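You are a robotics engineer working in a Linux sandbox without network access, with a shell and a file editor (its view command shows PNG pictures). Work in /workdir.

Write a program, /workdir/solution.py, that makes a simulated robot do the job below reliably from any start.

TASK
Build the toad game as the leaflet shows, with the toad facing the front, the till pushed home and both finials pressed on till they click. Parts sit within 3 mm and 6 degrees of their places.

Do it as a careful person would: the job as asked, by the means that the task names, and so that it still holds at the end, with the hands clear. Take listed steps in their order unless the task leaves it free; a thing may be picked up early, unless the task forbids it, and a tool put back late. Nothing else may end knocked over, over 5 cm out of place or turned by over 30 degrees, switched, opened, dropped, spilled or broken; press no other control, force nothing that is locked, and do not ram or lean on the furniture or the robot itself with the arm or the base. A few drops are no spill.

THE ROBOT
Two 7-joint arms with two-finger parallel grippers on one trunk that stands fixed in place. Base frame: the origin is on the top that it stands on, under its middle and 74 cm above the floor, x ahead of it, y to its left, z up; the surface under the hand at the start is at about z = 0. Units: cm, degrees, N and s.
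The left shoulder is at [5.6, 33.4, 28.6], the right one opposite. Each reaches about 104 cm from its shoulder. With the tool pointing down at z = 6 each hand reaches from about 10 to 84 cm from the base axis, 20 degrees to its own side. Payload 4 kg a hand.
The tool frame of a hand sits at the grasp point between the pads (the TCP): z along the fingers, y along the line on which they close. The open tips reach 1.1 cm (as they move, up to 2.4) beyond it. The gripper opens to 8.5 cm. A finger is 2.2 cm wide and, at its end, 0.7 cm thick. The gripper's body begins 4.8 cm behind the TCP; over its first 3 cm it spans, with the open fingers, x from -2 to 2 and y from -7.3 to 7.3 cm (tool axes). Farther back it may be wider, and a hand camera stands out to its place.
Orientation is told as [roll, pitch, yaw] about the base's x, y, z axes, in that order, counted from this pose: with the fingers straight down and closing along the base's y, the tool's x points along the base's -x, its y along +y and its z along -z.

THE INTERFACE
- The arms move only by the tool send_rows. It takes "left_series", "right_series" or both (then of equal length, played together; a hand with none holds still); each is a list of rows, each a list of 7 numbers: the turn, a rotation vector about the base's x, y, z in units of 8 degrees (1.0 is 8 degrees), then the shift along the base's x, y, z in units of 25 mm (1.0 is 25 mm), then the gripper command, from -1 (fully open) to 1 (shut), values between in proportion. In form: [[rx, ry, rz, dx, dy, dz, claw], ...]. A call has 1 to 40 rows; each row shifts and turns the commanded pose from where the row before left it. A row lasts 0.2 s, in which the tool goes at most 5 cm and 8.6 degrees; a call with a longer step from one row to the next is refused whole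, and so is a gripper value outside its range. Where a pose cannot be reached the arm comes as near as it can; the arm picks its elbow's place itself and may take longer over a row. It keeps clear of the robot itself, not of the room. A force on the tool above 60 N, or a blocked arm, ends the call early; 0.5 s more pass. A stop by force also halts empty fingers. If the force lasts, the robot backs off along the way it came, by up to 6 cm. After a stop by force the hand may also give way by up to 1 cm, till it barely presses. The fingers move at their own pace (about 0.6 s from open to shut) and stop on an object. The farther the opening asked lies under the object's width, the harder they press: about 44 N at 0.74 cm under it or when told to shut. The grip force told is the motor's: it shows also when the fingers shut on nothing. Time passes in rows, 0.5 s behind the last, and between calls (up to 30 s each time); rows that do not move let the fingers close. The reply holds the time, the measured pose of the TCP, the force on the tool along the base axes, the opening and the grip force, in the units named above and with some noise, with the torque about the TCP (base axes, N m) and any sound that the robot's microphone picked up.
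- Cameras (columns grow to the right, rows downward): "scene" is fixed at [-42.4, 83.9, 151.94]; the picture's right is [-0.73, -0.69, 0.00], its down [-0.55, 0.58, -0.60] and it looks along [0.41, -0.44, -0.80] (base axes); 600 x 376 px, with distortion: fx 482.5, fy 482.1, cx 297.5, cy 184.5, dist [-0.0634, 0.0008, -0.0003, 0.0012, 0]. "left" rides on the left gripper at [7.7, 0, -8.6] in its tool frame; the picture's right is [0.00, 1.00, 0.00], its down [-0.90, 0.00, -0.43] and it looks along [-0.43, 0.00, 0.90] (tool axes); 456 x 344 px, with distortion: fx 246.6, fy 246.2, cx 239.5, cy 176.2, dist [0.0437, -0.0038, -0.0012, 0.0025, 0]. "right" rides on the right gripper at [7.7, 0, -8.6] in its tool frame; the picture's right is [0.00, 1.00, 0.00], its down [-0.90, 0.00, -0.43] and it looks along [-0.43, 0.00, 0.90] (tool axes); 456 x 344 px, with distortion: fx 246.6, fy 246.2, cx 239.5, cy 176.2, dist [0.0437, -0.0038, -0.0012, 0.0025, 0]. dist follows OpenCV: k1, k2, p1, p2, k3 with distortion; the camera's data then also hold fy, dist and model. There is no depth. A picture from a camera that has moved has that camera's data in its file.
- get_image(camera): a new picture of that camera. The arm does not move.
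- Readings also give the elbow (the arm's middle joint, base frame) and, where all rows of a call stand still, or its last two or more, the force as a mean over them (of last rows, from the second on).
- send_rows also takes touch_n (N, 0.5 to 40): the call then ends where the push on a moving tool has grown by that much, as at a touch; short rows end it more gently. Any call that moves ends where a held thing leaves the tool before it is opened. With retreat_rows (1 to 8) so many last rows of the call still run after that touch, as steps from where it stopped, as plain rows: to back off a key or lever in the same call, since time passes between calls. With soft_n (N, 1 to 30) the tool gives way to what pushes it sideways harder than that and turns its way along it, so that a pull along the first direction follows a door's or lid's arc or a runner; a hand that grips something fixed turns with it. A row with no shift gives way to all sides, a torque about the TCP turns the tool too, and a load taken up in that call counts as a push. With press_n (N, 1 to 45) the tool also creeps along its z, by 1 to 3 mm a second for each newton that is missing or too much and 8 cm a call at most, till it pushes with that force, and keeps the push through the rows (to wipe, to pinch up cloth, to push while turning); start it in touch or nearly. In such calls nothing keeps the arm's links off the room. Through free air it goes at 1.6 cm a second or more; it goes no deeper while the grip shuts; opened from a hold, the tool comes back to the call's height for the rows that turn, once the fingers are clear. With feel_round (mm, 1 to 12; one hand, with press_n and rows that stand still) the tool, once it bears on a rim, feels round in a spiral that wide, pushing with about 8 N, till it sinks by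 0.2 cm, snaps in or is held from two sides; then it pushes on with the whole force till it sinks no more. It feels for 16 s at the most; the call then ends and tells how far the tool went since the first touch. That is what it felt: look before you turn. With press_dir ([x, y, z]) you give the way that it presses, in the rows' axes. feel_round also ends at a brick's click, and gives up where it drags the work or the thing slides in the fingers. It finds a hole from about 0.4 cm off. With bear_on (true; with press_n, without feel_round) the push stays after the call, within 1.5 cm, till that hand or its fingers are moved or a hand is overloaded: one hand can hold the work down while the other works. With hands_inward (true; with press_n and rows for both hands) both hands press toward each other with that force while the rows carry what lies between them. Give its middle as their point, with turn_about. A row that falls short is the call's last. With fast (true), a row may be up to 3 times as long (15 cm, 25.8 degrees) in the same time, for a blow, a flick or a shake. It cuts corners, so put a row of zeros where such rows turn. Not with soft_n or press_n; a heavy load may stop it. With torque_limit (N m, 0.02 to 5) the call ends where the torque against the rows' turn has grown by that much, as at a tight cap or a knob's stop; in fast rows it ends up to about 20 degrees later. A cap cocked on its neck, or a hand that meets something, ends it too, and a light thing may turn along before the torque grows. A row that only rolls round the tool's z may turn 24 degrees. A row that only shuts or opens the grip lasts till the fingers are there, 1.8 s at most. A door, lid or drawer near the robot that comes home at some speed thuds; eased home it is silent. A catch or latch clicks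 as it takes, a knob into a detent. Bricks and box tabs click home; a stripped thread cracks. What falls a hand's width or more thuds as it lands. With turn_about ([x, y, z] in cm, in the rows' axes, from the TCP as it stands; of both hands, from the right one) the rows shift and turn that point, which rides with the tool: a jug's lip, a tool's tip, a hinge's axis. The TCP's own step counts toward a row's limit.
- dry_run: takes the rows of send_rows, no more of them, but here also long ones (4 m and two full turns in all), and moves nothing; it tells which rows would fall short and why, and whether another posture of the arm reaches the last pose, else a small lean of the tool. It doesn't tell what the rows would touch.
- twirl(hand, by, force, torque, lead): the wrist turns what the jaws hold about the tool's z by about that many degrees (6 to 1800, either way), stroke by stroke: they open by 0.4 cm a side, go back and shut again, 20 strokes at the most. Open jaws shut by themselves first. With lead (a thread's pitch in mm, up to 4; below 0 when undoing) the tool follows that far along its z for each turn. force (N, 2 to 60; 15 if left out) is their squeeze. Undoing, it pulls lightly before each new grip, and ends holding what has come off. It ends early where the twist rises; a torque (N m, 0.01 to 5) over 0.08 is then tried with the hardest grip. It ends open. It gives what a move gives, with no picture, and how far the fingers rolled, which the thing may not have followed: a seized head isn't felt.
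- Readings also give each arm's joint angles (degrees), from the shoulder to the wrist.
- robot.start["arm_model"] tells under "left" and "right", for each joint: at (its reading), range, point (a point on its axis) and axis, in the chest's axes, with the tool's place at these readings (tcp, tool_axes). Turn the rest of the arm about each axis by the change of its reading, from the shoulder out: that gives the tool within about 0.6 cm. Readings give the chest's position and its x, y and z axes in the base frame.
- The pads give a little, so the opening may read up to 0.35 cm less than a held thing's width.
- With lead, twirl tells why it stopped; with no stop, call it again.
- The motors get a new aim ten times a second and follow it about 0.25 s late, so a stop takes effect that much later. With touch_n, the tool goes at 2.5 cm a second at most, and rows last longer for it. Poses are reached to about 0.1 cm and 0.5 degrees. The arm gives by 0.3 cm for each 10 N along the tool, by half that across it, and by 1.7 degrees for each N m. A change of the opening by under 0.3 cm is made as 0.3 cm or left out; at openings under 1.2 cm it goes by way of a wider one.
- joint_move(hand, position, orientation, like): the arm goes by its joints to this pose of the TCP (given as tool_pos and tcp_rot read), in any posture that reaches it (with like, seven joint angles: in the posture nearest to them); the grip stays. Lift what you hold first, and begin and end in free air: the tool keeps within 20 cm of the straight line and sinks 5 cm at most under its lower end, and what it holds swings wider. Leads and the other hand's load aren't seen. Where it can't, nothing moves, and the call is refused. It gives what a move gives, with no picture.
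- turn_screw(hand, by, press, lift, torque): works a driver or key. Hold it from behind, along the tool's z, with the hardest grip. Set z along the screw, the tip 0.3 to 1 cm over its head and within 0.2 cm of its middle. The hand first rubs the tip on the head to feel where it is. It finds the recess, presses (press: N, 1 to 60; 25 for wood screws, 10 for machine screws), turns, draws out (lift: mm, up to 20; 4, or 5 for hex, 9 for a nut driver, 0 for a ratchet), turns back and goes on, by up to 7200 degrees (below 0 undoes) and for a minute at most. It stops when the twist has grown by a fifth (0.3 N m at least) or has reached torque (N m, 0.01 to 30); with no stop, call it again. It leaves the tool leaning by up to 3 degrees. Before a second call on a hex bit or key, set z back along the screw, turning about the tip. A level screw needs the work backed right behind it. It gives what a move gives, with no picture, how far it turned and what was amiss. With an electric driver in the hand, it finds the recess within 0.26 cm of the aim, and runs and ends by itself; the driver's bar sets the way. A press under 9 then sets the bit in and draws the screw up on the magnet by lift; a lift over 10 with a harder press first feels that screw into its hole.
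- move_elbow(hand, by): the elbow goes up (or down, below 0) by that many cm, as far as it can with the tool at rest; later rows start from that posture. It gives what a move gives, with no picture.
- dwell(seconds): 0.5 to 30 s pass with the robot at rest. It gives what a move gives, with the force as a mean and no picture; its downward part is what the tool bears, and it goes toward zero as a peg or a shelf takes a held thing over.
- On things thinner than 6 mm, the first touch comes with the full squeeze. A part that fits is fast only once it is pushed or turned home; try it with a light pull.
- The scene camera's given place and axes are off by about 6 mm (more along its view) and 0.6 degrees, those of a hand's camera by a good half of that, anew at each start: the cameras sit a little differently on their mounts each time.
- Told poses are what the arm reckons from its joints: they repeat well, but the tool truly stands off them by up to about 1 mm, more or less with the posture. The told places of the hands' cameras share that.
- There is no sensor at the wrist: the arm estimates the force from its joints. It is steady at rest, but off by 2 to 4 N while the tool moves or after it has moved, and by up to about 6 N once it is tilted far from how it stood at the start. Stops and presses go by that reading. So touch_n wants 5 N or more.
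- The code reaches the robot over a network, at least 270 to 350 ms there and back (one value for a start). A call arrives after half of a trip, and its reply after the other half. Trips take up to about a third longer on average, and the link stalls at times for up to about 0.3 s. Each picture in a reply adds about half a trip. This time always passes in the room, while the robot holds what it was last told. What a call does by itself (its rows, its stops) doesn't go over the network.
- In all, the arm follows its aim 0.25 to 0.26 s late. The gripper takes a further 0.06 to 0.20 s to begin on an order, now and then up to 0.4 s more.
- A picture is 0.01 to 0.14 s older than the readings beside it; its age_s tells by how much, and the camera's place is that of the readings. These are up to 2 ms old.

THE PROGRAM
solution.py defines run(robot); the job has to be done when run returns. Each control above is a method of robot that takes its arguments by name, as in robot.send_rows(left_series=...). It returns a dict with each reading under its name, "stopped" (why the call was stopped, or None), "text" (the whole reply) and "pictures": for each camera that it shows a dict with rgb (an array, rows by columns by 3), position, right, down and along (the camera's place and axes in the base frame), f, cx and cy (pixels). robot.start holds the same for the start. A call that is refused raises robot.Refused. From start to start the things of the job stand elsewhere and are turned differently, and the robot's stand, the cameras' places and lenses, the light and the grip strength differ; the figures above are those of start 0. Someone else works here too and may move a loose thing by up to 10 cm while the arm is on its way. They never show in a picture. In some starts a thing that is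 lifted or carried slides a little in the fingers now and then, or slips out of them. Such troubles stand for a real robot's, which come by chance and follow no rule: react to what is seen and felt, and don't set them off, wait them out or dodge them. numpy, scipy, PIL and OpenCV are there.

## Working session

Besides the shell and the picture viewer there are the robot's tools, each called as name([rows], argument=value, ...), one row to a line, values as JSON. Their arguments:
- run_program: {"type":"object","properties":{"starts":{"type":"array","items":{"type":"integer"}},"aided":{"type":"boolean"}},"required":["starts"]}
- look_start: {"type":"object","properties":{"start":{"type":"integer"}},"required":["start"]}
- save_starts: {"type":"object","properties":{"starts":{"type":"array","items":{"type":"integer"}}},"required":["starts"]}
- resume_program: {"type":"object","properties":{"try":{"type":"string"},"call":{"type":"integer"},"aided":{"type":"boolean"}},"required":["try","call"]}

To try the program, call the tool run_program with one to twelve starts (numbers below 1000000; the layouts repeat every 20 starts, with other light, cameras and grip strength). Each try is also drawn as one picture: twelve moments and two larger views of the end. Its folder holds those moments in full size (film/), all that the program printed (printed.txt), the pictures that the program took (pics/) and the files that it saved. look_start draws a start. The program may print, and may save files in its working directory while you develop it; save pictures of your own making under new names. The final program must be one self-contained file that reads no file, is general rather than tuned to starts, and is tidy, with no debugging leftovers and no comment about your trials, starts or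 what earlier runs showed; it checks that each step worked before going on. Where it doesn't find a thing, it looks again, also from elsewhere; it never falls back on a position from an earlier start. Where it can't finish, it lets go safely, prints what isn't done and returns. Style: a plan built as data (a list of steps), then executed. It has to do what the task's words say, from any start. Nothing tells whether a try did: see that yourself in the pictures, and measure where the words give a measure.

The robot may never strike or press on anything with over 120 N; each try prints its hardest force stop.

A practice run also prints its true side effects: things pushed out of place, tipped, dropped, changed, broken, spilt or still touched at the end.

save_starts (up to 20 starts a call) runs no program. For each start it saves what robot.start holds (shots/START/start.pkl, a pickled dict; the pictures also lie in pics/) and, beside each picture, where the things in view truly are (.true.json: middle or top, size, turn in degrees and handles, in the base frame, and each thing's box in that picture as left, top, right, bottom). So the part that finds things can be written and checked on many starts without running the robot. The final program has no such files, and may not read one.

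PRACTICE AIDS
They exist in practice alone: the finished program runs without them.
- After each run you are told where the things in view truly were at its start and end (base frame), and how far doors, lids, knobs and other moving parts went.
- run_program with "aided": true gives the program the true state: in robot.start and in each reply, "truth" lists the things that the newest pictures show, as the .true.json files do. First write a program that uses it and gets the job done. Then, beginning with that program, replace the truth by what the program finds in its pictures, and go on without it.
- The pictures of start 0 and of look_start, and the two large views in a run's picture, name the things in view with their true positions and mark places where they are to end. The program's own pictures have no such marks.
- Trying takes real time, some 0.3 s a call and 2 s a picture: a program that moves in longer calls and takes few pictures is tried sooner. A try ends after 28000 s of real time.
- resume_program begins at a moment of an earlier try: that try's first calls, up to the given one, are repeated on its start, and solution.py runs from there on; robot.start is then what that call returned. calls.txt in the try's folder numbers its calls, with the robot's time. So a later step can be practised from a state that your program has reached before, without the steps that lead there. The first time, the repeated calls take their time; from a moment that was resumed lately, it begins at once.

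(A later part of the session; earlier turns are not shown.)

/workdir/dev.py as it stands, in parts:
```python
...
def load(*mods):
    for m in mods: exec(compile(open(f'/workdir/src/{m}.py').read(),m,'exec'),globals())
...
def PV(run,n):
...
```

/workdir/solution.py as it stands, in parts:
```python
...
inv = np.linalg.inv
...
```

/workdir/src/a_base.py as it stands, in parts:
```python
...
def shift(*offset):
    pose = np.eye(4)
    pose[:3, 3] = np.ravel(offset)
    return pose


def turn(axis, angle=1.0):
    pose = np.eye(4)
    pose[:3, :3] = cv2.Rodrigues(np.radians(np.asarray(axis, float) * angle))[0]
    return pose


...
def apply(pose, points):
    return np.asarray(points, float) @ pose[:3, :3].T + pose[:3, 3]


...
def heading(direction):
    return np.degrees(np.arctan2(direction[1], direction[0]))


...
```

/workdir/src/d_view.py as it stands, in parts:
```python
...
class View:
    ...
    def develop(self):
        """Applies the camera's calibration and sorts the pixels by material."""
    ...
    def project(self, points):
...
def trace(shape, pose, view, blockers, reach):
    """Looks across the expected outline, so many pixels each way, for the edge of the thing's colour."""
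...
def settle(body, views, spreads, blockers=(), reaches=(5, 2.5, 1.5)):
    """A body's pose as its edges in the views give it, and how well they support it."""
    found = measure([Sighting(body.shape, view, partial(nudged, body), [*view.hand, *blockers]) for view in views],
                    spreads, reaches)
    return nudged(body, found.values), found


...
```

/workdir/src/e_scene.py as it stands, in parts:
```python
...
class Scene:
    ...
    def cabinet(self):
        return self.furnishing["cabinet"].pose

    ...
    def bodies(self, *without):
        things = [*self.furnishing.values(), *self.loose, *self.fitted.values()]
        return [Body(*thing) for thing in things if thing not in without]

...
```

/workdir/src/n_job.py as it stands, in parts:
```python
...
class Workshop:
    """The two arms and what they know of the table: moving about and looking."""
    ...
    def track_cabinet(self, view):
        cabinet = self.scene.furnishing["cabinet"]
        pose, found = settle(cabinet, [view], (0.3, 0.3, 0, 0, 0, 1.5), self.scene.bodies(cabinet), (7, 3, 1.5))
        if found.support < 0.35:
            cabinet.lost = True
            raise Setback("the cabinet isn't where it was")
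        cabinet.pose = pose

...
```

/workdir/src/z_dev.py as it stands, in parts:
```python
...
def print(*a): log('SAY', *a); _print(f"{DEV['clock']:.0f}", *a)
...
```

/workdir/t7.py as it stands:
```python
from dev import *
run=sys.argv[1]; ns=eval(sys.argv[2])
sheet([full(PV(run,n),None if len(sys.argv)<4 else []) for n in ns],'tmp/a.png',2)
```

```bash
cd /workdir && cat src/o_build.py src/z_dev.py; cat dev.py t18.py
```

```text
class Builder(Workshop):
    """Carries out the steps of the plan."""

    def planner(self, part, step, cabinet=None):
        return Planner(self.scene, self.arms, part, step, self.scene.cabinet if cabinet is None else cabinet)

    @property
    def holder(self):
        return next((arm for arm in self.arms if arm.part), None)

    def install(self, step):
        """Gets a part into its seat, in spite of some setbacks; False if it won't go."""
        for _ in range(8):
            try:
                self.regain()
                try:
                    if self.deliver(self.holder or self.fetch(step), step):
                        return True
                except Askew as setback:
                    print(f"{step.name}: {setback}")
                    self.set_aside(self.holder, step)
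            except (Setback, self.robot.Refused) as setback:
                print(f"{step.name}: {setback}")
        return False

    def regain(self):
        """Finds again what has been moved or has fallen."""
        if self.scene.furnishing["cabinet"].lost:
            self.find_cabinet()
        if any(part.lost for part in self.scene.loose):
            self.search()

    # Taking and leaving parts

    def fetch(self, step):
        """Picks up a part for a step; gives the arm that holds it."""
        planners = [self.planner(part, step) for part in self.scene.loose if part.kind is step.kind]
        if not planners:
            self.search()
            raise Setback("the part wasn't in sight")
        if not planners[0].can_seat():
            self.make_room(planners[0].part, step)
            raise Setback("the cabinet had to be moved")
        for carries in 1, 2, 3:
            if carry := cheapest(planner.carry(planner.part.pose, carries) for planner in planners):
                self.pick_up(carry)
                return carry.arm
        raise Setback("the part can't be reached")

    def pick_up(self, carry):
        arm, part, grip = carry.arm, carry.part, carry.grip
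        part.pose = carry.source.pose
        self.give_turn(arm)
        arm.opening = OPEN
        self.transit(arm, shift(0, 0, 8) @ part.pose @ grip.tool)
        self.confirm(part, arm.look())
        tool = part.pose @ grip.tool
        tips = lowest(gripper_shapes(round(carry.source.opening, 1))[0], tool)
        above = min(apply(part.pose, part.shape.corners)[:, 2].max() - tips + 0.6, 8)
        arm.set_fingers(carry.source.opening)
        arm.close_in(shift(0, 0, above) @ tool)
        arm.feel(tool, 0.5, TOUCH + 1)
        if arm.at(tool, 0.25):
            arm.set_fingers(SHUT)
        closed = arm.tool
        if arm.fits(grip):
            arm.move(2.5 * Z, 0.7)
            if not arm.fits(grip):
                arm.feel(closed)
        if not arm.fits(grip):
            part.lost = True
            arm.set_fingers(carry.source.opening)
            arm.move(8 * Z)
            raise Setback(f"the fingers didn't get hold of the {part.kind.name}")
        arm.part, arm.grip = part, grip._replace(tool=grip.tool @ shift(apply(inv(tool), closed[:3, 3]) * (1, 0, 1)))
        arm.move(5 * Z, 1.5)
        self.track_part(arm, arm.look())

    def confirm(self, part, view):
        """Measures a part from close by, and makes sure that it and its neighbours haven't been moved."""
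        before = part.pose
        for other in self.scene.loose:
            other.lost = length(other.middle - part.middle) < 16 and self.scene.gone(other, [view])
        support = self.scene.refine(part, [view])
        part.lost |= support < 0.2 or apart(before, part.pose)[0] > 0.6
        if any(other.lost for other in self.scene.loose):
            raise Setback("a part has been moved")

    def deliver(self, arm, step):
        """Takes the part in a hand on toward its seat; True once it is in."""
        part, planner = arm.part, self.planner(arm.part, step)
        target = next(filter(None, (planner.onward(arm, arm.grip, carries) for carries in (1, 2, 3))), None)
        if not target:
            raise Askew(f"the {part.kind.name} can't be brought on as it is held")
        if not target.seated:
            self.set_down(arm, target)
            return False
        insert, secure = {"set in": (self.set_in, None), "slide down": (self.slide_down, None),
                          "press on": (self.set_in, self.press_on), "push home": (self.slide_in, self.push_home)}[step.action]
        seat = inv(self.scene.cabinet) @ target.pose
        self.give_turn(arm)
        insert(arm, step, seat)
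        self.release(arm, target.opening)
        self.scene.loose.remove(part)
        self.scene.fitted[step.name] = Fitted(part.kind, seat, self.scene.furnishing["cabinet"])
        if secure:
            secure(arm, self.scene.fitted[step.name])
        arm.move(3 * Z, 0.8)
        arm.go(raised(arm.sent, 24))
        arm.set_fingers(OPEN)
        self.inspect([arm.look()])
        return step.name in self.scene.fitted

    def inspect(self, views):
        """Strikes from the fitted parts those that the views don't show in their seats."""
        for view in views:
            self.track_cabinet(view)
        for name, part in list(self.scene.fitted.items()):
            if self.scene.gone(part, views):
                del self.scene.fitted[name]
                self.scene.loose.append(Thing(part.kind, part.pose))
                self.scene.loose[-1].lost = True

    def release(self, arm, opening):
        arm.part = None
        arm.set_fingers(opening)

    def set_aside(self, arm, step):
        target = self.planner(arm.part, step).staging(arm, arm.grip, 0)
        if not target:
            raise Setback("there is no place to set the part down")
        self.set_down(arm, target)

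    def set_down(self, arm, target):
        part, tool = arm.part, target.pose @ arm.grip.tool
        self.give_turn(arm)
        self.transit(arm, shift(0, 0, 4) @ tool)
        arm.feel(shift(0, 0, -0.8) @ tool)
        self.release(arm, target.opening)
        part.lost = True
        arm.move(7 * Z, 1.5)

    # Bringing parts into their seats

    def aim(self, arm, seat, offset):
        """The tool's pose that puts the part in its seat, but for an offset in the cabinet's frame."""
        return self.scene.cabinet @ shift(offset) @ seat @ arm.grip.tool

    def sight(self, arm, depth_known=False):
        view = arm.look()
        self.track_cabinet(view)
        self.track_part(arm, view, depth_known)

    def short_by(self, arm, seat, back=Z):
        """How far each corner of the part in the hand still is from its seat, along a direction of the cabinet."""
        part = inv(self.scene.cabinet) @ arm.tool @ inv(arm.grip.tool)
        return (apply(part, arm.part.shape.corners) - apply(seat, arm.part.shape.corners)) @ back

    def set_in(self, arm, step, seat):
        """Lowers a small part into its socket or onto its pin."""
        gate = step.gates[0]
        self.transit(arm, self.aim(arm, seat, max(gate + 2, 18.5 - seat[2, 3]) * Z))
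        self.sight(arm)
        for _ in range(3):
            arm.go(self.aim(arm, seat, (gate + 1.2) * Z + step.beside))
            arm.feel(self.aim(arm, seat, -0.3 * Z + step.beside))
            slid = self.short_by(arm, seat).mean() - gate
            if -0.4 < slid < 1:
                arm.grip = arm.grip._replace(tool=arm.grip.tool @ shift(slid * arm.tool[2, :3]))
            arm.move(GAP * Z)
            self.sight(arm, depth_known=-0.4 < slid < 1)
            arm.close_in(self.aim(arm, seat, (gate + GAP) * Z))
            arm.feel(self.aim(arm, seat, -0.4 * Z))
            if self.short_by(arm, seat).mean() > gate - 0.18:
                arm.press(10, feel_round=2)
                arm.feel(shift(0, 0, -gate - 1) @ arm.sent)
            if self.short_by(arm, seat).mean() < gate - 0.18:
                return
            arm.move(1.2 * Z, 1)
            self.sight(arm)
        raise Askew(f"the {step.name} won't go in")

    def slide_down(self, arm, step, seat):
        """Threads a wall's ends into their grooves and slides it down to the deck."""
        self.transit(arm, self.aim(arm, seat, (step.gates[0] + 3.5) * Z))
        self.sight(arm)
        for gate in step.gates:
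            for dither in DITHERS:
                arm.feel(self.aim(arm, seat, (gate + 1) * Z), 0.5)
                self.sight(arm)
                arm.close_in(self.aim(arm, seat @ dither, (gate + GAP) * Z))
                arm.feel(self.aim(arm, seat @ dither, (gate - 0.8) * Z))
                self.sight(arm)
                if self.short_by(arm, seat).max() < gate - 0.3:
                    break
                arm.move((gate + 1 - self.short_by(arm, seat).min()) * Z, 0.7)
            else:
                raise Askew(f"the {step.name} won't enter its grooves")
        for _ in range(4):
            arm.feel(self.aim(arm, seat, -0.5 * Z), 0.5, TOUCH + 2)
            self.sight(arm)
            left = self.short_by(arm, seat).mean()
            if left < 0.4:
                return
            arm.glide(self.aim(arm, seat, (left + 0.5) * Z), 0.4, touch_n=2 * TOUCH)
        raise Askew(f"the {step.name} sticks in its grooves")

    def slide_in(self, arm, step, seat):
        """Lines the till up before its opening and slides it in."""
        outside = -(step.gates[0] + GAP) * Y
        self.transit(arm, self.aim(arm, seat, outside + 14 * Z))
        self.sight(arm)
        arm.go(self.aim(arm, seat, outside + 2 * Z))
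        arm.feel(self.aim(arm, seat, outside))
        for _ in range(3):
            self.sight(arm)
            arm.close_in(self.aim(arm, seat, outside))
            arm.glide(self.aim(arm, seat, outside + 1.3 * Y), 0.2, touch_n=5)
            self.sight(arm)
            if self.short_by(arm, seat, -Y).mean() < step.gates[0] - 0.4:
                arm.feel(self.aim(arm, seat, 0 * Y))
                self.sight(arm)
                if self.short_by(arm, seat, -Y).mean() < 1.5:
                    return
            arm.go(self.aim(arm, seat, outside), 0.5)
        raise Askew("the till won't go in")

    def press_on(self, arm, finial):
        """Presses on a finial's ball with the shut fingers till it clicks."""
        top = apply(finial.pose, (0, 0, FINIAL.high[2])) + fingertip(SHUT) * Z
        pressing = shift(top - arm.sent[:3, 3]) @ arm.sent
        arm.go(shift(0, 0, 1.3) @ pressing, 1)
        arm.set_fingers(SHUT)
        for force in 25, 45:
            arm.feel(shift(0, 0, -0.4) @ pressing)
            heard = arm.press(force, 6)
            arm.go(shift(0, 0, 1) @ pressing, 1)
            if "snap" in heard or "click" in heard:
                break
        arm.feel(shift(0, 0, -0.4) @ pressing)

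    def push_home(self, arm, till):
        inward = self.scene.cabinet[:3, 1]
        arm.move(-2.2 * inward, 0.8)
        arm.set_fingers(SHUT)
        for _ in range(5):
            arm.glide(shift(0.45 * inward) @ arm.sent, 0.15, touch_n=12)
        arm.move(-inward, 0.8)

    def make_room(self, till, step):
        """Pushes the cabinet back a little, if something stands in the till's way."""
        scene = self.scene
        for distance in np.arange(1, 4.6, 0.5):
            planner = self.planner(till, step, scene.cabinet @ shift(0, distance, 0))
            if clearance([Body(CABINET, planner.cabinet)], planner.around, 1) > 0.3 and planner.can_seat():
                break
        else:
            raise Setback("there is no room at the seat")
        pushers = [(arm, scene.cabinet @ shift(0, -10.1, 4.7 + fingertip(OPEN)) @ turn(Z, yaw) @ DOWN)
                   for arm in self.arms for yaw in (-90, 90)]
        arm, tool = min(pushers, key=lambda pusher: pusher[0].strain(pusher[1]) + pusher[0].parked
                        - 10 * room([shift(-0.8 * scene.cabinet[:3, 1]) @ pusher[1]], OPEN, planner.around))
        inward = scene.cabinet[:3, 1]
        self.give_turn(arm)
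        arm.opening = OPEN
        self.transit(arm, shift(10 * Z - 0.8 * inward) @ tool)
        self.track_cabinet(arm.look())
        arm.go(shift(-0.8 * inward) @ tool, 0.5, touch_n=TOUCH + 3)
        arm.glide(shift((distance + 0.2) * inward) @ tool, 0.3, touch_n=25)
        arm.move(-0.8 * inward)
        arm.move(10 * Z)
        scene.furnishing["cabinet"].lost = True


DITHERS = [SAME, SAME, shift(0.07, 0, 0), shift(-0.07, 0, 0), turn(Z, 0.3), turn(Z, -0.3)]


def run(robot):
    builder = Builder(robot)
    builder.survey()
    for _ in range(len(PLAN) + 4):
        step = next((step for step in PLAN if step.name not in builder.scene.fitted), None)
        if not step or not builder.install(step):
            break
    print("Not done:", [step.name for step in PLAN if step.name not in builder.scene.fitted])
    for arm in builder.arms:
        builder.park(arm)
# ======================= DEV ONLY =======================
import pickle, time, traceback, sys
DEV = dict(n=0, truth=[], clock=0, calls=0, text='')
LOG = open('log.txt', 'w', buffering=1)
class Budget(BaseException): pass
def fmt(v, d=2): return '[' + ' '.join(f'{x:.{d}f}' for x in np.ravel(v)) + ']'
def caller(k=2):
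    f = sys._getframe(k); names = []
    while f and len(names) < 2:
        if f.f_code.co_name not in ('play', 'glide', 'go', 'move', 'wrapped', '<listcomp>', '<lambda>', 'dev_play', 'dev_look', 'dev_measure', 'settle', 'fit'): names.append(f.f_code.co_name)
        f = f.f_back
    return '<'.join(names)
def log(*a): _print(f"{DEV['clock']:.0f}#{DEV['calls']}", *a, file=LOG)
_print = print
def print(*a): log('SAY', *a); _print(f"{DEV['clock']:.0f}", *a)
class Spy:
    def __init__(s, r): s.r = r; s.start = r.start; s.Refused = r.Refused; DEV['keys'] = set(r.start); DEV['t0'] = r.start['clock']
    def __getattr__(s, n):
        def f(**k):
            DEV['calls'] += 1
            if DEV['clock'] - DEV['t0'] > MAX_CLOCK or DEV['n'] > MAX_LOOKS: raise Budget()
            d = getattr(s.r, n)(**k); DEV['clock'] = d.get('clock', DEV['clock']); DEV['reply'] = d; DEV['text'] = d.get('text', '')
            if n == 'get_image': DEV['truth'] = d.get('truth', [])
            if n == 'joint_move': log('JOINT_MOVE', k['hand'], fmt(k['position'], 0), fmt(k['like'], 0))
            return d
        return f
MAX_CLOCK, MAX_LOOKS = 1100, 130
_play, _look, _measure, _run = Arm.play, Arm.look, measure, run
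def dev_play(s, poses, **o):
    try: ok = _play(s, poses, **o)
    finally:
        extra = [l[:160] for l in DEV['text'].split('\n') if l.split(':')[0] not in DEV['keys'] and 'joints allow' not in l and 'mean force' not in l and 'changed by as much' not in l and l.strip()]
        log(s.side[0], caller(), len(poses), *[f'{k}={v}' for k, v in o.items() if k != 'touch_n'], fmt(s.tool[:3, 3]), 'e', fmt((poses[-1] - s.tool)[:3, 3]), f'{apart(s.tool, poses[-1])[1]:.1f}', 'F', fmt(s.force, 0), 'g', s.gap,
            *(['q', fmt(s.angles, 0)] if 'transit' in caller() else []), 'TOUCH' if s.stopped and 'changed by' in s.stopped else '', *extra)
    return ok
def truth_of(s):
    t = [t for t in DEV['truth'] if s.part and s.part.kind.name in t['name'].replace('toad game', '')]
    if not t: return ''
    t = min(t, key=lambda t: length(s.part.middle - t['centre']))
    return f"true-est {fmt(s.tool[:3, :3].T @ (t['centre'] - s.part.middle))} tilt {t['tilt']}/{slope(s.part.pose[:3, 2]):.1f} yaw {t['yaw']}/{heading(s.part.pose[:3, 0]):.1f}"
def dev_look(s):
    v = _look(s); DEV['n'] += 1; v.number = DEV['n']; p = DEV['reply']['pictures'][s.side]; B = DEV['builder']
    pickle.dump(dict(picture=p, reading=s.tool, side=s.side, gap=s.gap, mount=s.camera.mount, error=s.camera.error, cream=s.camera.cream, truth=DEV['truth'], where=caller(), calls=DEV['calls'],
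                     things=[(t.kind.name, t.pose) for t in [*B.scene.furnishing.values(), *B.scene.loose]], fitted=[(n, t.kind.name, t.seat) for n, t in B.scene.fitted.items()],
                     held=s.part and (s.part.kind.name, s.grip.tool, s.grip.width)), open(f"v{DEV['n']:03d}.pkl", 'wb'))
    log('LOOK', DEV['n'], s.side[0], caller(), truth_of(s))
    return v
def dev_measure(sightings, *a, **k):
    f = _measure(sightings, *a, **k); DEV['found'] = f; shape = sightings[0].shape
    name = [n for n, kind in {**FURNISHING, **KINDS}.items() if kind.shape is shape][0]
    if 'track_part' not in caller(): log('   measure', name, caller(), fmt(f.values[:15] if len(f.values) > 6 else f.values[f.doubts > 0]), f'sup {f.support:.2f}')
    return f
Arm.play, Arm.look, measure = dev_play, dev_look, dev_measure
def wrap(cls, name, say):
    old = getattr(cls, name)
    def wrapped(s, *a, **k):
        t = time.process_time(); r = old(s, *a, **k); m = say(s, a, r)
        if m is not None: log('  ', name, m, f'({time.process_time() - t:.1f}s)' if time.process_time() - t > 1 else '')
        return r
    setattr(cls, name, wrapped)
_track = Workshop.track_part
def dev_track(s, arm, *a, **k):
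    g = arm.grip.tool; t = time.process_time()
    try: _track(s, arm, *a, **k)
    finally:
        m = arm.part.shape.middle
        log('   held', arm.part.kind.name, 'moved', fmt(apply(inv(arm.grip.tool), m) - apply(inv(g), m)), fmt(rotvec(inv(arm.grip.tool) @ g), 1), f"sup {DEV['found'].support:.2f}", truth_of(arm), f'({time.process_time() - t:.1f}s)')
Workshop.track_part = dev_track
wrap(Builder, 'install', lambda s, a, r: f'======== {a[0].name} {r}')
wrap(Builder, 'short_by', lambda s, a, r: f'{r.mean():.2f} {r.min():.2f} {r.max():.2f}')
wrap(Scene, 'gone', lambda s, a, r: f'{a[0].kind.name} {r} {fmt(s.agreement(*a)[1:3])}' if r or s.agreement(*a).share < .4 and s.agreement(*a).seen > .5 else None)
wrap(Scene, 'find_parts', lambda s, a, r: ' '.join(f'{p.kind.name}{fmt(p.middle, 1)}/{slope(p.pose[:3, 2]):.0f}' for p in s.loose))
wrap(Scene, 'find_furnishing', lambda s, a, r: f'{a[0].name} {r and fmt(s.furnishing[a[0].name].middle, 1)}')
_init = Workshop.__init__
def dev_init(s, robot): DEV['builder'] = s; _init(s, robot)
Workshop.__init__ = dev_init
def run(robot):
    try: _run(Spy(robot))
    except BaseException: print(traceback.format_exc()[-900:])
    log('END')
import os,pickle,glob,json,sys,time
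def load(*mods):
    for m in mods: exec(compile(open(f'/workdir/src/{m}.py').read(),m,'exec'),globals())
load('a_base','b_shape','c_models','c2_parts','d_view','e_scene','k_kin','l_arm','m_plan')
def pose_of(d,side):
    T=shift(d[side+'_tool_pos']); T[:3,:3]=Rotation.from_euler('xyz',d[side+'_tcp_rot'],degrees=True).as_matrix(); return T@DOWN
CAMS={}
def VW(run,n,cal=None):
    d=pickle.load(open(f'{run}/{n}.pkl','rb')); side,p=list(d['pictures'].items())[0]
    st=int(run.split('start')[-1])
    if (st,side) not in CAMS:
        f=f'{run}/start.pkl' if os.path.exists(f'{run}/start.pkl') else f'/workdir/shots/{st}/start.pkl'
        s0=pickle.load(open(f,'rb')); CAMS[st,side]=Camera(s0['pictures'][side],pose_of(s0,side))
    if cal is not None: CAMS[st,side].error=cal
    v=View(p,CAMS[st,side],d['last'][side+'_finger_gap'] if 'last' in d else 8.5)
    v.rgb=p['rgb']; v.name=n; v.side=side; return v
def contour(shape,pose,v,outer=False):
    e=shape.edges; eye=apply(inv(pose),v.pose[:3,3]); r=unit(eye-e.points)
    a=(r*e.first).sum(1); b=(r*e.second).sum(1); k=np.flatnonzero(a*b<0)
    k=k[shape.entry(eye,e.points[k])[0]>1-.05/length(eye-e.points[k])]
    return k
def crop(v,bodies,centre,half,size=400,gain=.8):
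    uv=v.project(np.array(centre,float)); h=half*246/apply(inv(v.pose),centre)[2]
    z=size/2/h; M=np.array([[z,0,size/2-z*uv[0]],[0,z,size/2-z*uv[1]]])
    im=cv2.warpAffine(v.rgb,M,(size,size),flags=cv2.INTER_CUBIC)[...,::-1]
    im=np.ascontiguousarray((255*np.clip(im/max(1,np.percentile(im,99.8)),0,1)**gain).astype(np.uint8))
    for sh,T in bodies:
        for p in v.project(apply(T,sh.edges.points[contour(sh,T,v)]))@M[:,:2].T+M[:,2]:
            cv2.circle(im,tuple(np.int32(p*8)),9,(255,40,0),-1,cv2.LINE_AA,3)
    cv2.putText(im,getattr(v,'name',''),(3,12),0,.45,(0,255,255),1); return im
def sheet(ims,out,cols=4):
    ims=list(ims)
    while len(ims)%cols: ims.append(ims[0]*0)
    cv2.imwrite(out,np.vstack([np.hstack(ims[i:i+cols]) for i in range(0,len(ims),cols)]))
SH={'toad game cabinet':CABINET,'back wall':BACK_WALL,'side wall':SIDE_WALL,'brass toad':TOAD,'brass mill':MILL,'brass bridge':BRIDGE,'score till':TILL,'brass finial':FINIAL,'toad game leaflet':LEAFLET,'brass parts board':BOARD}
def truth_bodies(things):
    out=[]
    for t in things:
        n=t['name']; sh=SH.get(n,RACK); R=turn(Z,t['yaw']+(90 if 'rack' in n else 0))
        if 'finial' in n and t['tilt']>30: R=None
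        if R is None: out.append((n,None,shift(t['centre']))); continue
        out.append((n,sh,shift(t['centre'])@R@shift(-sh.middle)))
    return out
def layout(s):
    th=[]
    for f in sorted(glob.glob(f'/workdir/shots/{s%20}/pics/*.true.json')):
        for t in json.load(open(f))['things']:
            if not any(u['name']==t['name'] and u['centre']==t['centre'] for u in th): th.append(t)
    return th
COL=dict(table=(40,60,110),wood=(120,170,220),brass=(0,255,255),cream=(220,255,220),green=(0,170,0),red=(60,0,255),paper=(255,200,200))
def classes(v):
    return np.uint8(np.clip(sum(v.chance[c][...,None]*np.array(k) for c,k in COL.items())*(.5+.5*v.open[...,None]),0,255))
class Fake:
    def __init__(s,st): s.start=pickle.load(open(f'/workdir/shots/{st}/start.pkl','rb'))
def true_scene(s):
    sc=Scene()
    for t in layout(s):
        n=t['name']; R=turn(Z,t['yaw']+(90 if 'rack' in n else 0))
        k=[k for k in [*FURNISHING.values(),*KINDS.values()] if k.name in n.replace('toad game','').replace('wall board','')][0]
        if 'finial' in n and t['tilt']>30: R=turn(Z,t['yaw']+90)@turn(X,t['tilt'])
        T=shift(t['centre'])@R@shift(-k.shape.middle)
        if 'finial' in n and t['tilt']>30: T=shift(0,0,(0.8 if t['centre'][2]>1.6 else 0)-lowest(k.shape,T))@T
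        if k.name in FURNISHING: sc.furnishing[k.name]=Thing(k,T)
        else: sc.loose.append(Thing(k,T))
    return sc

ALLK={**FURNISHING,**KINDS}
def PV(run,n):
    d=pickle.load(open(f'/workdir/runs/{run}/v{n:03d}.pkl','rb'))
    c=Camera.__new__(Camera); c.mount,c.error,c.cream=d['mount'],d['error'],d['cream']
    v=View(d['picture'],c,d['gap'],d.get('reading')); v.rgb=d['picture']['rgb']; v.name=str(n); v.d=d
    sc=Scene()
    for k,T in d['things']:
        if k in FURNISHING: sc.furnishing[k]=Thing(ALLK[k],T)
        else: sc.loose.append(Thing(ALLK[k],T))
    sc.fitted={(f[0] if len(f)>2 else i):Fitted(ALLK[f[-2]],f[-1],sc.furnishing['cabinet']) for i,f in enumerate(d['fitted'])}
    v.scene=sc; return v
def full(v,bodies=None,z=1.5,gain=.8):
    im=cv2.resize(v.rgb,None,fx=z,fy=z,interpolation=cv2.INTER_CUBIC)[...,::-1]
    im=np.ascontiguousarray((255*np.clip(im/max(1,np.percentile(im,99.8)),0,1)**gain).astype(np.uint8))
    for sh,T in (v.scene.bodies() if bodies is None else bodies):
        P=apply(T,sh.edges.points[contour(sh,T,v)]); P=P[(P-v.eye)@v.pose[:3,2]>1]
        for p in (v.project(P)+.5)*z-.5:
            cv2.circle(im,tuple(np.int32(p*8)),9,(255,40,0),-1,cv2.LINE_AA,3)
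    cv2.putText(im,v.name,(3,14),0,.55,(0,255,255),1); return im
from dev import *
import dev
load('n_job')
CAL=pickle.load(open('tmp/cal.pkl','rb')); N=shift(7.68,0,-8.605)@turn(Y,-25.5)@turn(Z,90)
run=sys.argv[1]; W=dev.Workshop.__new__(dev.Workshop)
class A:
    def fits(s,g): return True
arm=A(); first=True
_m=dev.measure
def m(*a,**k): dev.F=_m(*a,**k); return dev.F
dev.measure=m
for n in eval(sys.argv[2]):
    v=PV(run,n); name,g,wd=v.d['held']
    if v.reading is None:
        v.camera.error=inv(N)@v.camera.mount@CAL[run,'left']; v.camera.mount=N; v.develop()
    W.scene=v.scene; arm.part=[t for t in v.scene.loose if t.kind.name==name and apart(t.pose,v.tool@inv(g))[0]<1][0]
    if first: arm.grip=Grip(g,wd,0); first=False
    cab=v.scene.furnishing['cabinet']
    if n>32: W.track_cabinet(v)
    W.track_part(arm,v); h=inv(arm.grip.tool); t=[t for t in v.d['truth'] if name in t['name']][0]
    print(n,h[:3,3].round(2),rotvec(h@inv(np.round(h))).round(1),f'{dev.F.support:.2f}',dev.F.doubts[[0,2,4]].round(2),'tilt',t['tilt'],f'{slope(arm.part.pose[:3,2]):.1f}','true-est',(v.tool[:3,:3].T@(t['centre']-arm.part.middle)).round(2),'feet',apply(inv(cab.pose)@arm.part.pose,[(9.4,0,0),(-9.4,0,0)]).round(2).tolist())
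```

```bash
cd /workdir && cat t19.py; cat t15.py; ls runs; python t18.py 011_start1 "range(32,52)"
```

```text
from dev import *
for kind in 'back wall','side wall':
  c=[]
  for f in glob.glob('runs/0*/v*.pkl'):
    d=pickle.load(open(f,'rb'))
    if 'things' not in d or d['held'] and 'wall' in d['held'][0]: continue
    P=camera_pose(d['picture'])
    for i,(k,T) in enumerate(d['things']):
        if k==kind:
            e=apply(inv(T),P[:3,3])-(0,0,8); q=apply(inv(P)@T,[(-9,0,8),(9,0,8),(-9,0,0),(9,0,0)]); uv=q[:,:2]/q[:,2:]*246+(240,176)
            if np.all((uv>10)&(uv<(446,334))) and np.all(uv[:,1]<250): c.append((abs(e[1])/length(e)**2,f,i,e.round(0)))
  c.sort(key=lambda x:-x[0]); ims=[]
  for s,f,i,e in c[:2]:
    run,n=f.split('/')[1],int(f[-7:-4]); v=PV(run,n); th=[*v.scene.furnishing.values(),*v.scene.loose][i]; print(f,e)
    T,fd=settle(th,[v],(.2,.2,0,0,0,1),v.scene.bodies(th)); y=.4*np.sign(e[1])
    P=np.stack(np.meshgrid(np.arange(-10,10,1/34),y,np.arange(9,-.5,-1/34),indexing='ij'),-1)[:,0].transpose(1,0,2)
    im=cv2.remap(v.rgb,v.project(apply(T,P)).astype(np.float32),None,cv2.INTER_CUBIC)[...,::-1].copy()
    im=np.ascontiguousarray((255*np.clip(im/max(1,np.percentile(im,99)),0,1)**.7).astype(np.uint8))
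    for x,yy,z in th.shape.edges.points:
        if abs(yy-y)<.01: cv2.circle(im,(int((x+10)*34),int((9-z)*34)),1,(255,255,0),-1)
    ims.append(im)
  globals()[kind[0]]=ims
sheet(b+s,'tmp/a.png',2)
from dev import *
import dev
ims=[]; offs=[]; res={}; CAL={}
if len(sys.argv)>1:
    y0,y1,z0,z1=eval(sys.argv[1]); dev.PADS=PADS=Shape(0.2, pad=[box((1.099, 1.1), (y0 * side, y1 * side), (z0,z1)) for side in (-1, 1)])
_m=dev.measure
def m(*a,**k): dev.F=_m(*a,**k); return dev.F
dev.measure=m
for run in ['007_start1','007_start3','011_start0','011_start1','010_start2','010_start4']:
    vs=[PV(run,n) for n in range(1,11)]
    for side in 'left','right':
        own=[v for v in vs if v.d['side']==side]; sel=[own[0]]+[v for v in own if 'calibrate' in v.d['where']][:2]
        cam=sel[0].camera; cam.error=np.eye(4); cam.cream=CREAM
        for v in sel: v.camera=cam; v.develop()
        cab=sel[1].scene.furnishing['cabinet']; t=time.time(); ok=calibrate(cam,sel,cab); old=own[-1].d['error']; CAL[run,side]=cam.error
        tr=[t for t in layout(int(run.split('start')[1])) if 'cabinet' in t['name']][0]
        for v in sel:
            s=trace(PADS,v.tool,v,(),1.5); miss=((s.pixels-v.project(apply(v.tool,s.points)))*s.normals).sum(1)
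            for q,mm,w in zip(s.points,miss,s.weights):
                e='tip' if q[2]>PADS.high[2]-.01 else 'base' if q[2]<PADS.low[2]+.01 else ('in' if abs(q[1])<4.7 else 'out')+('T' if q[2]>-1 else 'B')
                res.setdefault(e,[]).append((mm,w))
        e=cam.mount@cam.error@inv(cam.mount); o=cam.mount@old@inv(cam.mount)
        print(run,side[0],ok,f'{dev.F.support:.2f}','toolrot',rotvec(e).round(2),'old',rotvec(o).round(2),'arm',dev.F.values[12:15].round(2))
for k in sorted(res):
    a=np.array(res[k]); print(k,len(a),f'{np.median(a[:,0]):.2f} {np.median(np.abs(a[:,0]-np.median(a[:,0]))):.2f} w{a[:,1].mean():.2f}',end=' | ')
pickle.dump(CAL,open('tmp/cal.pkl','wb'))
002_start0
003_start0
004_start0
005_start0
006_start12
006_start13
006_start6
006_start9
007_start1
007_start3
008_start3
009_start3
010_start0
010_start1
010_start2
010_start4
011_start0
011_start1
32 [-3.81 -0.    5.38] [-0.  1.  0.] 0.80 [0.01 0.06 0.16] tilt 0 0.8 true-est [ 0.   -0.15 -0.21] feet [[7.95, 27.6, 8.28], [-10.81, 28.74, 8.0]]
33 [-3.8  -0.01  5.3 ] [0.  0.9 0.1] 0.76 [0.01 0.06 0.15] tilt 1 0.6 true-est [-0.01 -0.09 -0.1 ] feet [[9.57, 7.92, 18.65], [-9.22, 7.71, 18.85]]
34 [-3.8  -0.01  5.28] [0.1 0.7 0. ] 0.77 [0.01 0.05 0.13] tilt 1 0.4 true-est [ 0.   -0.16 -0.15] feet [[9.48, 7.74, 15.84], [-9.32, 7.53, 15.97]]
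35 [-3.79 -0.02  5.23] [0.1 1.2 0. ] 0.78 [0.02 0.05 0.25] tilt 0 0.5 true-est [ 0.07 -0.13 -0.06] feet [[9.49, 7.62, 15.08], [-9.31, 7.56, 14.9]]
36 [-3.78 -0.02  5.27] [0.1 1.2 0. ] 0.73 [0.01 0.05 0.16] tilt 0 0.4 true-est [-0.02 -0.1  -0.  ] feet [[9.47, 7.64, 15.98], [-9.33, 7.6, 15.91]]
37 [-3.76 -0.02  5.22] [0.1 1.7 0. ] 0.79 [0.02 0.06 0.19] tilt 0 0.6 true-est [ 0.06 -0.1  -0.01] feet [[9.49, 7.64, 15.13], [-9.31, 7.6, 14.95]]
38 [-3.74 -0.03  5.27] [0.1 1.9 0.1] 0.81 [0.01 0.05 0.15] tilt 0 0.3 true-est [ 0.04 -0.15 -0.03] feet [[9.52, 7.67, 15.96], [-9.28, 7.48, 15.88]]
39 [-3.74 -0.03  5.26] [0.  2.1 0.1] 0.80 [0.01 0.05 0.19] tilt 0 0.2 true-est [ 0.01 -0.13 -0.02] feet [[9.53, 7.64, 15.06], [-9.27, 7.48, 14.99]]
40 [-3.53 -0.03  5.54] [0.1 6.  0.1] 0.75 [0.02 0.06 0.21] tilt 3 3.8 true-est [ 0.02 -0.11  0.1 ] feet [[9.67, 7.64, 16.28], [-9.09, 7.64, 15.04]]
41 [-3.63 -0.02  5.53] [0.1 4.1 0.1] 0.77 [0.02 0.06 0.27] tilt 0 1.4 true-est [-0.03 -0.11  0.02] feet [[9.32, 7.61, 14.83], [-9.47, 7.61, 15.3]]
42 [-3.5  -0.02  5.62] [0.1 6.4 0.1] 0.77 [0.01 0.05 0.17] tilt 0 0.9 true-est [ 0.05 -0.11 -0.07] feet [[9.52, 7.69, 16.02], [-9.27, 7.7, 15.75]]
43 [-3.55 -0.02  5.51] [0.1 5.9 0.1] 0.76 [0.02 0.06 0.22] tilt 0 0.4 true-est [ 0.06 -0.13  0.03] feet [[9.5, 7.68, 15.15], [-9.3, 7.52, 15.03]]
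44 [-3.5  -0.02  5.6 ] [0.1 6.4 0.1] 0.76 [0.01 0.05 0.16] tilt 0 0.6 true-est [ 0.09 -0.09  0.02] feet [[9.48, 7.65, 15.96], [-9.32, 7.66, 15.78]]
45 [-3.5  -0.02  5.59] [0.1 6.6 0. ] 0.76 [0.02 0.06 0.24] tilt 0 0.4 true-est [ 0.03 -0.1  -0.03] feet [[9.51, 7.6, 15.09], [-9.29, 7.62, 14.96]]
46 [-3.48 -0.02  5.6 ] [0.1 6.7 0.1] 0.75 [0.01 0.06 0.18] tilt 0 0.6 true-est [-0.01 -0.09 -0.07] feet [[9.46, 7.61, 18.87], [-9.34, 7.64, 18.68]]
47 [-3.48 -0.02  5.59] [0.1 6.9 0. ] 0.78 [0.01 0.05 0.17] tilt 0 0.7 true-est [ 0.08 -0.11  0.02] feet [[9.61, 7.59, 16.1], [-9.19, 7.62, 15.86]]
48 [-3.48 -0.02  5.59] [0.1 6.9 0. ] 0.78 [0.02 0.05 0.2 ] tilt 0 0.6 true-est [ 0.04 -0.07 -0.06] feet [[9.51, 7.63, 15.09], [-9.29, 7.63, 14.9]]
49 [-3.46 -0.01  5.6 ] [0.1 7.1 0. ] 0.72 [0.01 0.05 0.17] tilt 0 0.6 true-est [ 0.03 -0.08 -0.01] feet [[9.51, 7.72, 16.02], [-9.29, 7.57, 15.87]]
50 [-3.47 -0.01  5.62] [0.1 7.1 0. ] 0.72 [0.02 0.06 0.21] tilt 0 0.3 true-est [ 0.08 -0.15 -0.04] feet [[9.45, 7.69, 15.05], [-9.34, 7.49, 14.99]]
51 [-3.43 -0.01  5.64] [0.  7.6 0. ] 0.74 [0.01 0.06 0.18] tilt 0 0.6 true-est [ 0.02 -0.15  0.05] feet [[9.54, 7.6, 16.0], [-9.26, 7.57, 15.8]]
```

```bash
cd /workdir && cat > t20.py <<'EOF'
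from dev import *
import dev
load('n_job')
CAL=pickle.load(open('tmp/cal.pkl','rb')); N=shift(7.68,0,-8.605)@turn(Y,-25.5)@turn(Z,90)
run='011_start1'; W=dev.Workshop.__new__(dev.Workshop)
# residuals of each edge at the pose fixed by resting on both posts
res={}
for n in (35,37,39,43,45,48,50):
    v=PV(run,n); name,g,wd=v.d['held']
    v.camera.error=inv(N)@v.camera.mount@CAL[run,'left']; v.camera.mount=N; v.develop()
    W.scene=v.scene; W.track_cabinet(v); part=[t for t in v.scene.loose if t.kind.name==name][0]
    T=inv(v.scene.cabinet)@v.tool@inv(g); x,y=T[:2,3]; yaw=heading(T[:3,0])
    # level it on the posts
    mid=apply(T,(0,0,0)); P=v.scene.cabinet@shift(0.1,7.58,15)@turn(Z,yaw)
    part.pose=P
    pose,f=settle(part,[v],(.2,.2,0,0,0,.5),v.scene.bodies(part))
    t=trace(part.shape,pose,v,[*v.hand,*v.scene.bodies(part)],4)
    miss=((t.pixels-v.project(apply(pose,t.points)))*t.normals).sum(1)
    dz=((v.project(apply(pose,t.points+.01*Z))-v.project(apply(pose,t.points)))*t.normals).sum(1)/.01
    for p,m,d,w in zip(t.points,miss,dz,t.weights):
        res.setdefault(tuple(p.round(2)),[]).append((m,d,w))
    print(n,(inv(v.scene.cabinet)@pose)[:3,3].round(2),f.support)
for k in sorted(res):
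    a=np.array(res[k]); m=np.median(a,0)
    print(k,len(a),'px %.2f  px/cm(z) %.1f  dz %.2f w %.2f'%(m[0],m[1],m[0]/m[1] if abs(m[1])>.5 else np.nan,m[2]))
EOF
python t20.py; python t7.py 011_start1 "[35,39]"
```

```text
35 [ 0.04  7.59 15.  ] 0.701313869624775
37 [ 0.06  7.6  15.  ] 0.7478714817819438
39 [ 0.11  7.57 15.  ] 0.7749142876809522
43 [ 0.08  7.6  15.  ] 0.7664693081500982
45 [ 0.09  7.59 15.  ] 0.7663266923191004
48 [ 0.09  7.62 15.  ] 0.7505288796775151
50 [1.00e-02 7.56e+00 1.50e+01] 0.7192526055965642
(np.float64(2.94), np.float64(-0.4), np.float64(8.22)) 2 px 0.00  px/cm(z) 2.4  dz 0.00 w 0.06
(np.float64(2.94), np.float64(0.4), np.float64(8.22)) 2 px 0.04  px/cm(z) 1.5  dz 0.02 w 0.06
(np.float64(3.33), np.float64(-0.4), np.float64(8.19)) 7 px -0.12  px/cm(z) 2.6  dz -0.05 w 0.06
(np.float64(3.33), np.float64(0.4), np.float64(8.19)) 7 px -0.41  px/cm(z) 1.5  dz -0.27 w 0.06
(np.float64(3.72), np.float64(-0.4), np.float64(8.17)) 7 px 0.05  px/cm(z) 2.7  dz 0.02 w 0.06
(np.float64(3.72), np.float64(0.4), np.float64(8.17)) 7 px -0.01  px/cm(z) 1.6  dz -0.01 w 0.06
(np.float64(4.11), np.float64(-0.4), np.float64(8.15)) 7 px 0.05  px/cm(z) 2.7  dz 0.02 w 0.06
(np.float64(4.11), np.float64(0.4), np.float64(8.15)) 7 px -0.05  px/cm(z) 1.6  dz -0.03 w 0.06
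(np.float64(4.5), np.float64(-0.4), np.float64(8.12)) 7 px 0.29  px/cm(z) 2.8  dz 0.11 w 0.06
(np.float64(4.5), np.float64(0.4), np.float64(8.12)) 7 px -0.00  px/cm(z) 1.6  dz -0.00 w 0.06
(np.float64(4.9), np.float64(-0.4), np.float64(8.09)) 7 px -0.15  px/cm(z) 2.7  dz -0.06 w 0.06
(np.float64(4.9), np.float64(0.4), np.float64(8.09)) 7 px -1.95  px/cm(z) 1.6  dz -1.24 w 0.06
(np.float64(5.29), np.float64(-0.4), np.float64(8.05)) 7 px -2.29  px/cm(z) 2.7  dz -0.84 w 0.06
(np.float64(5.29), np.float64(0.4), np.float64(8.05)) 7 px 0.13  px/cm(z) 1.6  dz 0.08 w 0.07
(np.float64(5.68), np.float64(-0.4), np.float64(8.01)) 7 px -0.52  px/cm(z) 2.8  dz -0.19 w 0.05
(np.float64(5.68), np.float64(0.4), np.float64(8.01)) 7 px -0.06  px/cm(z) 1.6  dz -0.03 w 0.15
(np.float64(6.07), np.float64(-0.4), np.float64(7.98)) 7 px -0.19  px/cm(z) 2.8  dz -0.07 w 0.13
(np.float64(6.07), np.float64(0.4), np.float64(7.98)) 7 px -0.21  px/cm(z) 1.7  dz -0.13 w 0.76
(np.float64(6.46), np.float64(-0.4), np.float64(7.94)) 7 px -0.50  px/cm(z) 2.9  dz -0.17 w 1.03
(np.float64(6.46), np.float64(0.4), np.float64(7.94)) 7 px -0.17  px/cm(z) 1.7  dz -0.10 w 0.91
(np.float64(6.85), np.float64(-0.4), np.float64(7.9)) 7 px -0.17  px/cm(z) 3.0  dz -0.06 w 1.06
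(np.float64(6.85), np.float64(0.4), np.float64(7.9)) 7 px -0.12  px/cm(z) 1.7  dz -0.07 w 0.72
(np.float64(7.25), np.float64(-0.4), np.float64(7.85)) 7 px 0.40  px/cm(z) 2.9  dz 0.14 w 1.11
(np.float64(7.25), np.float64(0.4), np.float64(7.85)) 7 px 0.29  px/cm(z) 1.7  dz 0.17 w 0.42
(np.float64(7.64), np.float64(-0.4), np.float64(7.8)) 7 px 0.28  px/cm(z) 3.0  dz 0.09 w 1.11
(np.float64(7.64), np.float64(0.4), np.float64(7.8)) 7 px 0.48  px/cm(z) 1.7  dz 0.28 w 0.30
(np.float64(8.03), np.float64(-0.4), np.float64(7.74)) 7 px 0.11  px/cm(z) 3.0  dz 0.04 w 1.12
(np.float64(8.03), np.float64(0.4), np.float64(7.74)) 7 px 0.21  px/cm(z) 1.8  dz 0.12 w 0.67
(np.float64(8.42), np.float64(-0.4), np.float64(7.69)) 7 px 0.41  px/cm(z) 3.1  dz 0.13 w 1.12
(np.float64(8.42), np.float64(0.4), np.float64(7.69)) 7 px 0.03  px/cm(z) 1.8  dz 0.02 w 1.06
(np.float64(8.81), np.float64(-0.4), np.float64(7.63)) 7 px 0.43  px/cm(z) 3.2  dz 0.13 w 1.15
(np.float64(8.81), np.float64(0.4), np.float64(7.63)) 7 px -0.03  px/cm(z) 1.8  dz -0.01 w 1.15
(np.float64(9.2), np.float64(-0.4), np.float64(7.58)) 7 px 0.44  px/cm(z) 3.3  dz 0.13 w 1.15
(np.float64(9.2), np.float64(0.4), np.float64(7.58)) 7 px 0.02  px/cm(z) 1.9  dz 0.01 w 1.15
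(np.float64(9.4), np.float64(-0.4), np.float64(0.2)) 4 px -1.77  px/cm(z) 0.0  dz nan w 1.08
(np.float64(9.4), np.float64(-0.4), np.float64(0.6)) 4 px -1.12  px/cm(z) 0.0  dz nan w 1.10
(np.float64(9.4), np.float64(-0.4), np.float64(0.99)) 5 px -1.31  px/cm(z) 0.0  dz nan w 1.11
(np.float64(9.4), np.float64(-0.4), np.float64(1.39)) 5 px 0.37  px/cm(z) 0.0  dz nan w 1.11
(np.float64(9.4), np.float64(-0.4), np.float64(1.79)) 6 px -0.52  px/cm(z) 0.0  dz nan w 1.14
(np.float64(9.4), np.float64(-0.4), np.float64(2.19)) 6 px -0.35  px/cm(z) 0.0  dz nan w 1.15
(np.float64(9.4), np.float64(-0.4), np.float64(2.58)) 7 px 0.11  px/cm(z) 0.0  dz nan w 1.15
(np.float64(9.4), np.float64(-0.4), np.float64(2.98)) 7 px -0.04  px/cm(z) 0.0  dz nan w 1.15
(np.float64(9.4), np.float64(-0.4), np.float64(3.38)) 7 px 0.03  px/cm(z) 0.0  dz nan w 1.15
(np.float64(9.4), np.float64(-0.4), np.float64(3.78)) 7 px 0.01  px/cm(z) 0.0  dz nan w 1.14
(np.float64(9.4), np.float64(-0.4), np.float64(4.17)) 7 px 0.05  px/cm(z) 0.0  dz nan w 1.15
(np.float64(9.4), np.float64(-0.4), np.float64(4.57)) 7 px 0.03  px/cm(z) 0.0  dz nan w 1.15
(np.float64(9.4), np.float64(-0.4), np.float64(4.97)) 7 px -0.11  px/cm(z) 0.0  dz nan w 1.15
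(np.float64(9.4), np.float64(-0.4), np.float64(5.36)) 7 px 0.01  px/cm(z) 0.0  dz nan w 1.15
(np.float64(9.4), np.float64(-0.4), np.float64(5.76)) 7 px -0.10  px/cm(z) 0.0  dz nan w 1.15
(np.float64(9.4), np.float64(-0.4), np.float64(6.16)) 7 px -0.04  px/cm(z) 0.0  dz nan w 1.15
(np.float64(9.4), np.float64(-0.4), np.float64(6.56)) 7 px 0.05  px/cm(z) 0.0  dz nan w 1.15
(np.float64(9.4), np.float64(-0.4), np.float64(6.95)) 7 px 0.09  px/cm(z) 0.0  dz nan w 1.15
(np.float64(9.4), np.float64(-0.4), np.float64(7.35)) 7 px -0.07  px/cm(z) 0.0  dz nan w 1.15
(np.float64(9.4), np.float64(-0.3), np.float64(0.0)) 7 px -0.23  px/cm(z) -4.9  dz 0.05 w 0.89
(np.float64(9.4), np.float64(-0.3), np.float64(7.55)) 7 px -3.18  px/cm(z) -19.7  dz 0.16 w 0.86
(np.float64(9.4), np.float64(-0.1), np.float64(0.0)) 7 px 0.05  px/cm(z) -4.9  dz -0.01 w 0.92
(np.float64(9.4), np.float64(-0.1), np.float64(7.55)) 7 px -3.14  px/cm(z) -19.7  dz 0.16 w 0.94
(np.float64(9.4), np.float64(0.1), np.float64(0.0)) 3 px 3.12  px/cm(z) -3.4  dz -0.92 w 0.97
(np.float64(9.4), np.float64(0.1), np.float64(7.55)) 7 px -1.37  px/cm(z) -19.7  dz 0.07 w 0.89
(np.float64(9.4), np.float64(0.3), np.float64(0.0)) 1 px -1.99  px/cm(z) -3.2  dz 0.62 w 0.52
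(np.float64(9.4), np.float64(0.3), np.float64(7.55)) 7 px -1.45  px/cm(z) -19.7  dz 0.07 w 0.94
(np.float64(9.4), np.float64(0.4), np.float64(0.2)) 2 px 0.15  px/cm(z) 0.0  dz nan w 0.94
(np.float64(9.4), np.float64(0.4), np.float64(0.6)) 4 px -0.04  px/cm(z) 0.0  dz nan w 1.09
(np.float64(9.4), np.float64(0.4), np.float64(0.99)) 4 px -0.10  px/cm(z) 0.0  dz nan w 1.15
(np.float64(9.4), np.float64(0.4), np.float64(1.39)) 5 px 0.10  px/cm(z) 0.0  dz nan w 1.15
(np.float64(9.4), np.float64(0.4), np.float64(1.79)) 5 px 0.09  px/cm(z) 0.0  dz nan w 1.15
(np.float64(9.4), np.float64(0.4), np.float64(2.19)) 6 px -0.01  px/cm(z) 0.0  dz nan w 1.15
(np.float64(9.4), np.float64(0.4), np.float64(2.58)) 7 px -0.14  px/cm(z) 0.0  dz nan w 1.15
(np.float64(9.4), np.float64(0.4), np.float64(2.98)) 7 px -0.33  px/cm(z) 0.0  dz nan w 1.15
(np.float64(9.4), np.float64(0.4), np.float64(3.38)) 7 px 0.14  px/cm(z) 0.0  dz nan w 1.15
(np.float64(9.4), np.float64(0.4), np.float64(3.78)) 7 px -0.01  px/cm(z) 0.0  dz nan w 1.15
(np.float64(9.4), np.float64(0.4), np.float64(4.17)) 7 px -0.16  px/cm(z) 0.0  dz nan w 1.15
(np.float64(9.4), np.float64(0.4), np.float64(4.57)) 7 px 0.31  px/cm(z) 0.0  dz nan w 1.15
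(np.float64(9.4), np.float64(0.4), np.float64(4.97)) 7 px 0.05  px/cm(z) 0.0  dz nan w 1.15
(np.float64(9.4), np.float64(0.4), np.float64(5.36)) 7 px 0.29  px/cm(z) 0.0  dz nan w 1.15
(np.float64(9.4), np.float64(0.4), np.float64(5.76)) 7 px 0.18  px/cm(z) 0.0  dz nan w 1.15
(np.float64(9.4), np.float64(0.4), np.float64(6.16)) 7 px 0.13  px/cm(z) 0.0  dz nan w 1.15
(np.float64(9.4), np.float64(0.4), np.float64(6.56)) 7 px 0.01  px/cm(z) 0.0  dz nan w 1.15
(np.float64(9.4), np.float64(0.4), np.float64(6.95)) 7 px -0.08  px/cm(z) 0.0  dz nan w 1.15
(np.float64(9.4), np.float64(0.4), np.float64(7.35)) 7 px -0.10  px/cm(z) 0.0  dz nan w 1.15
```

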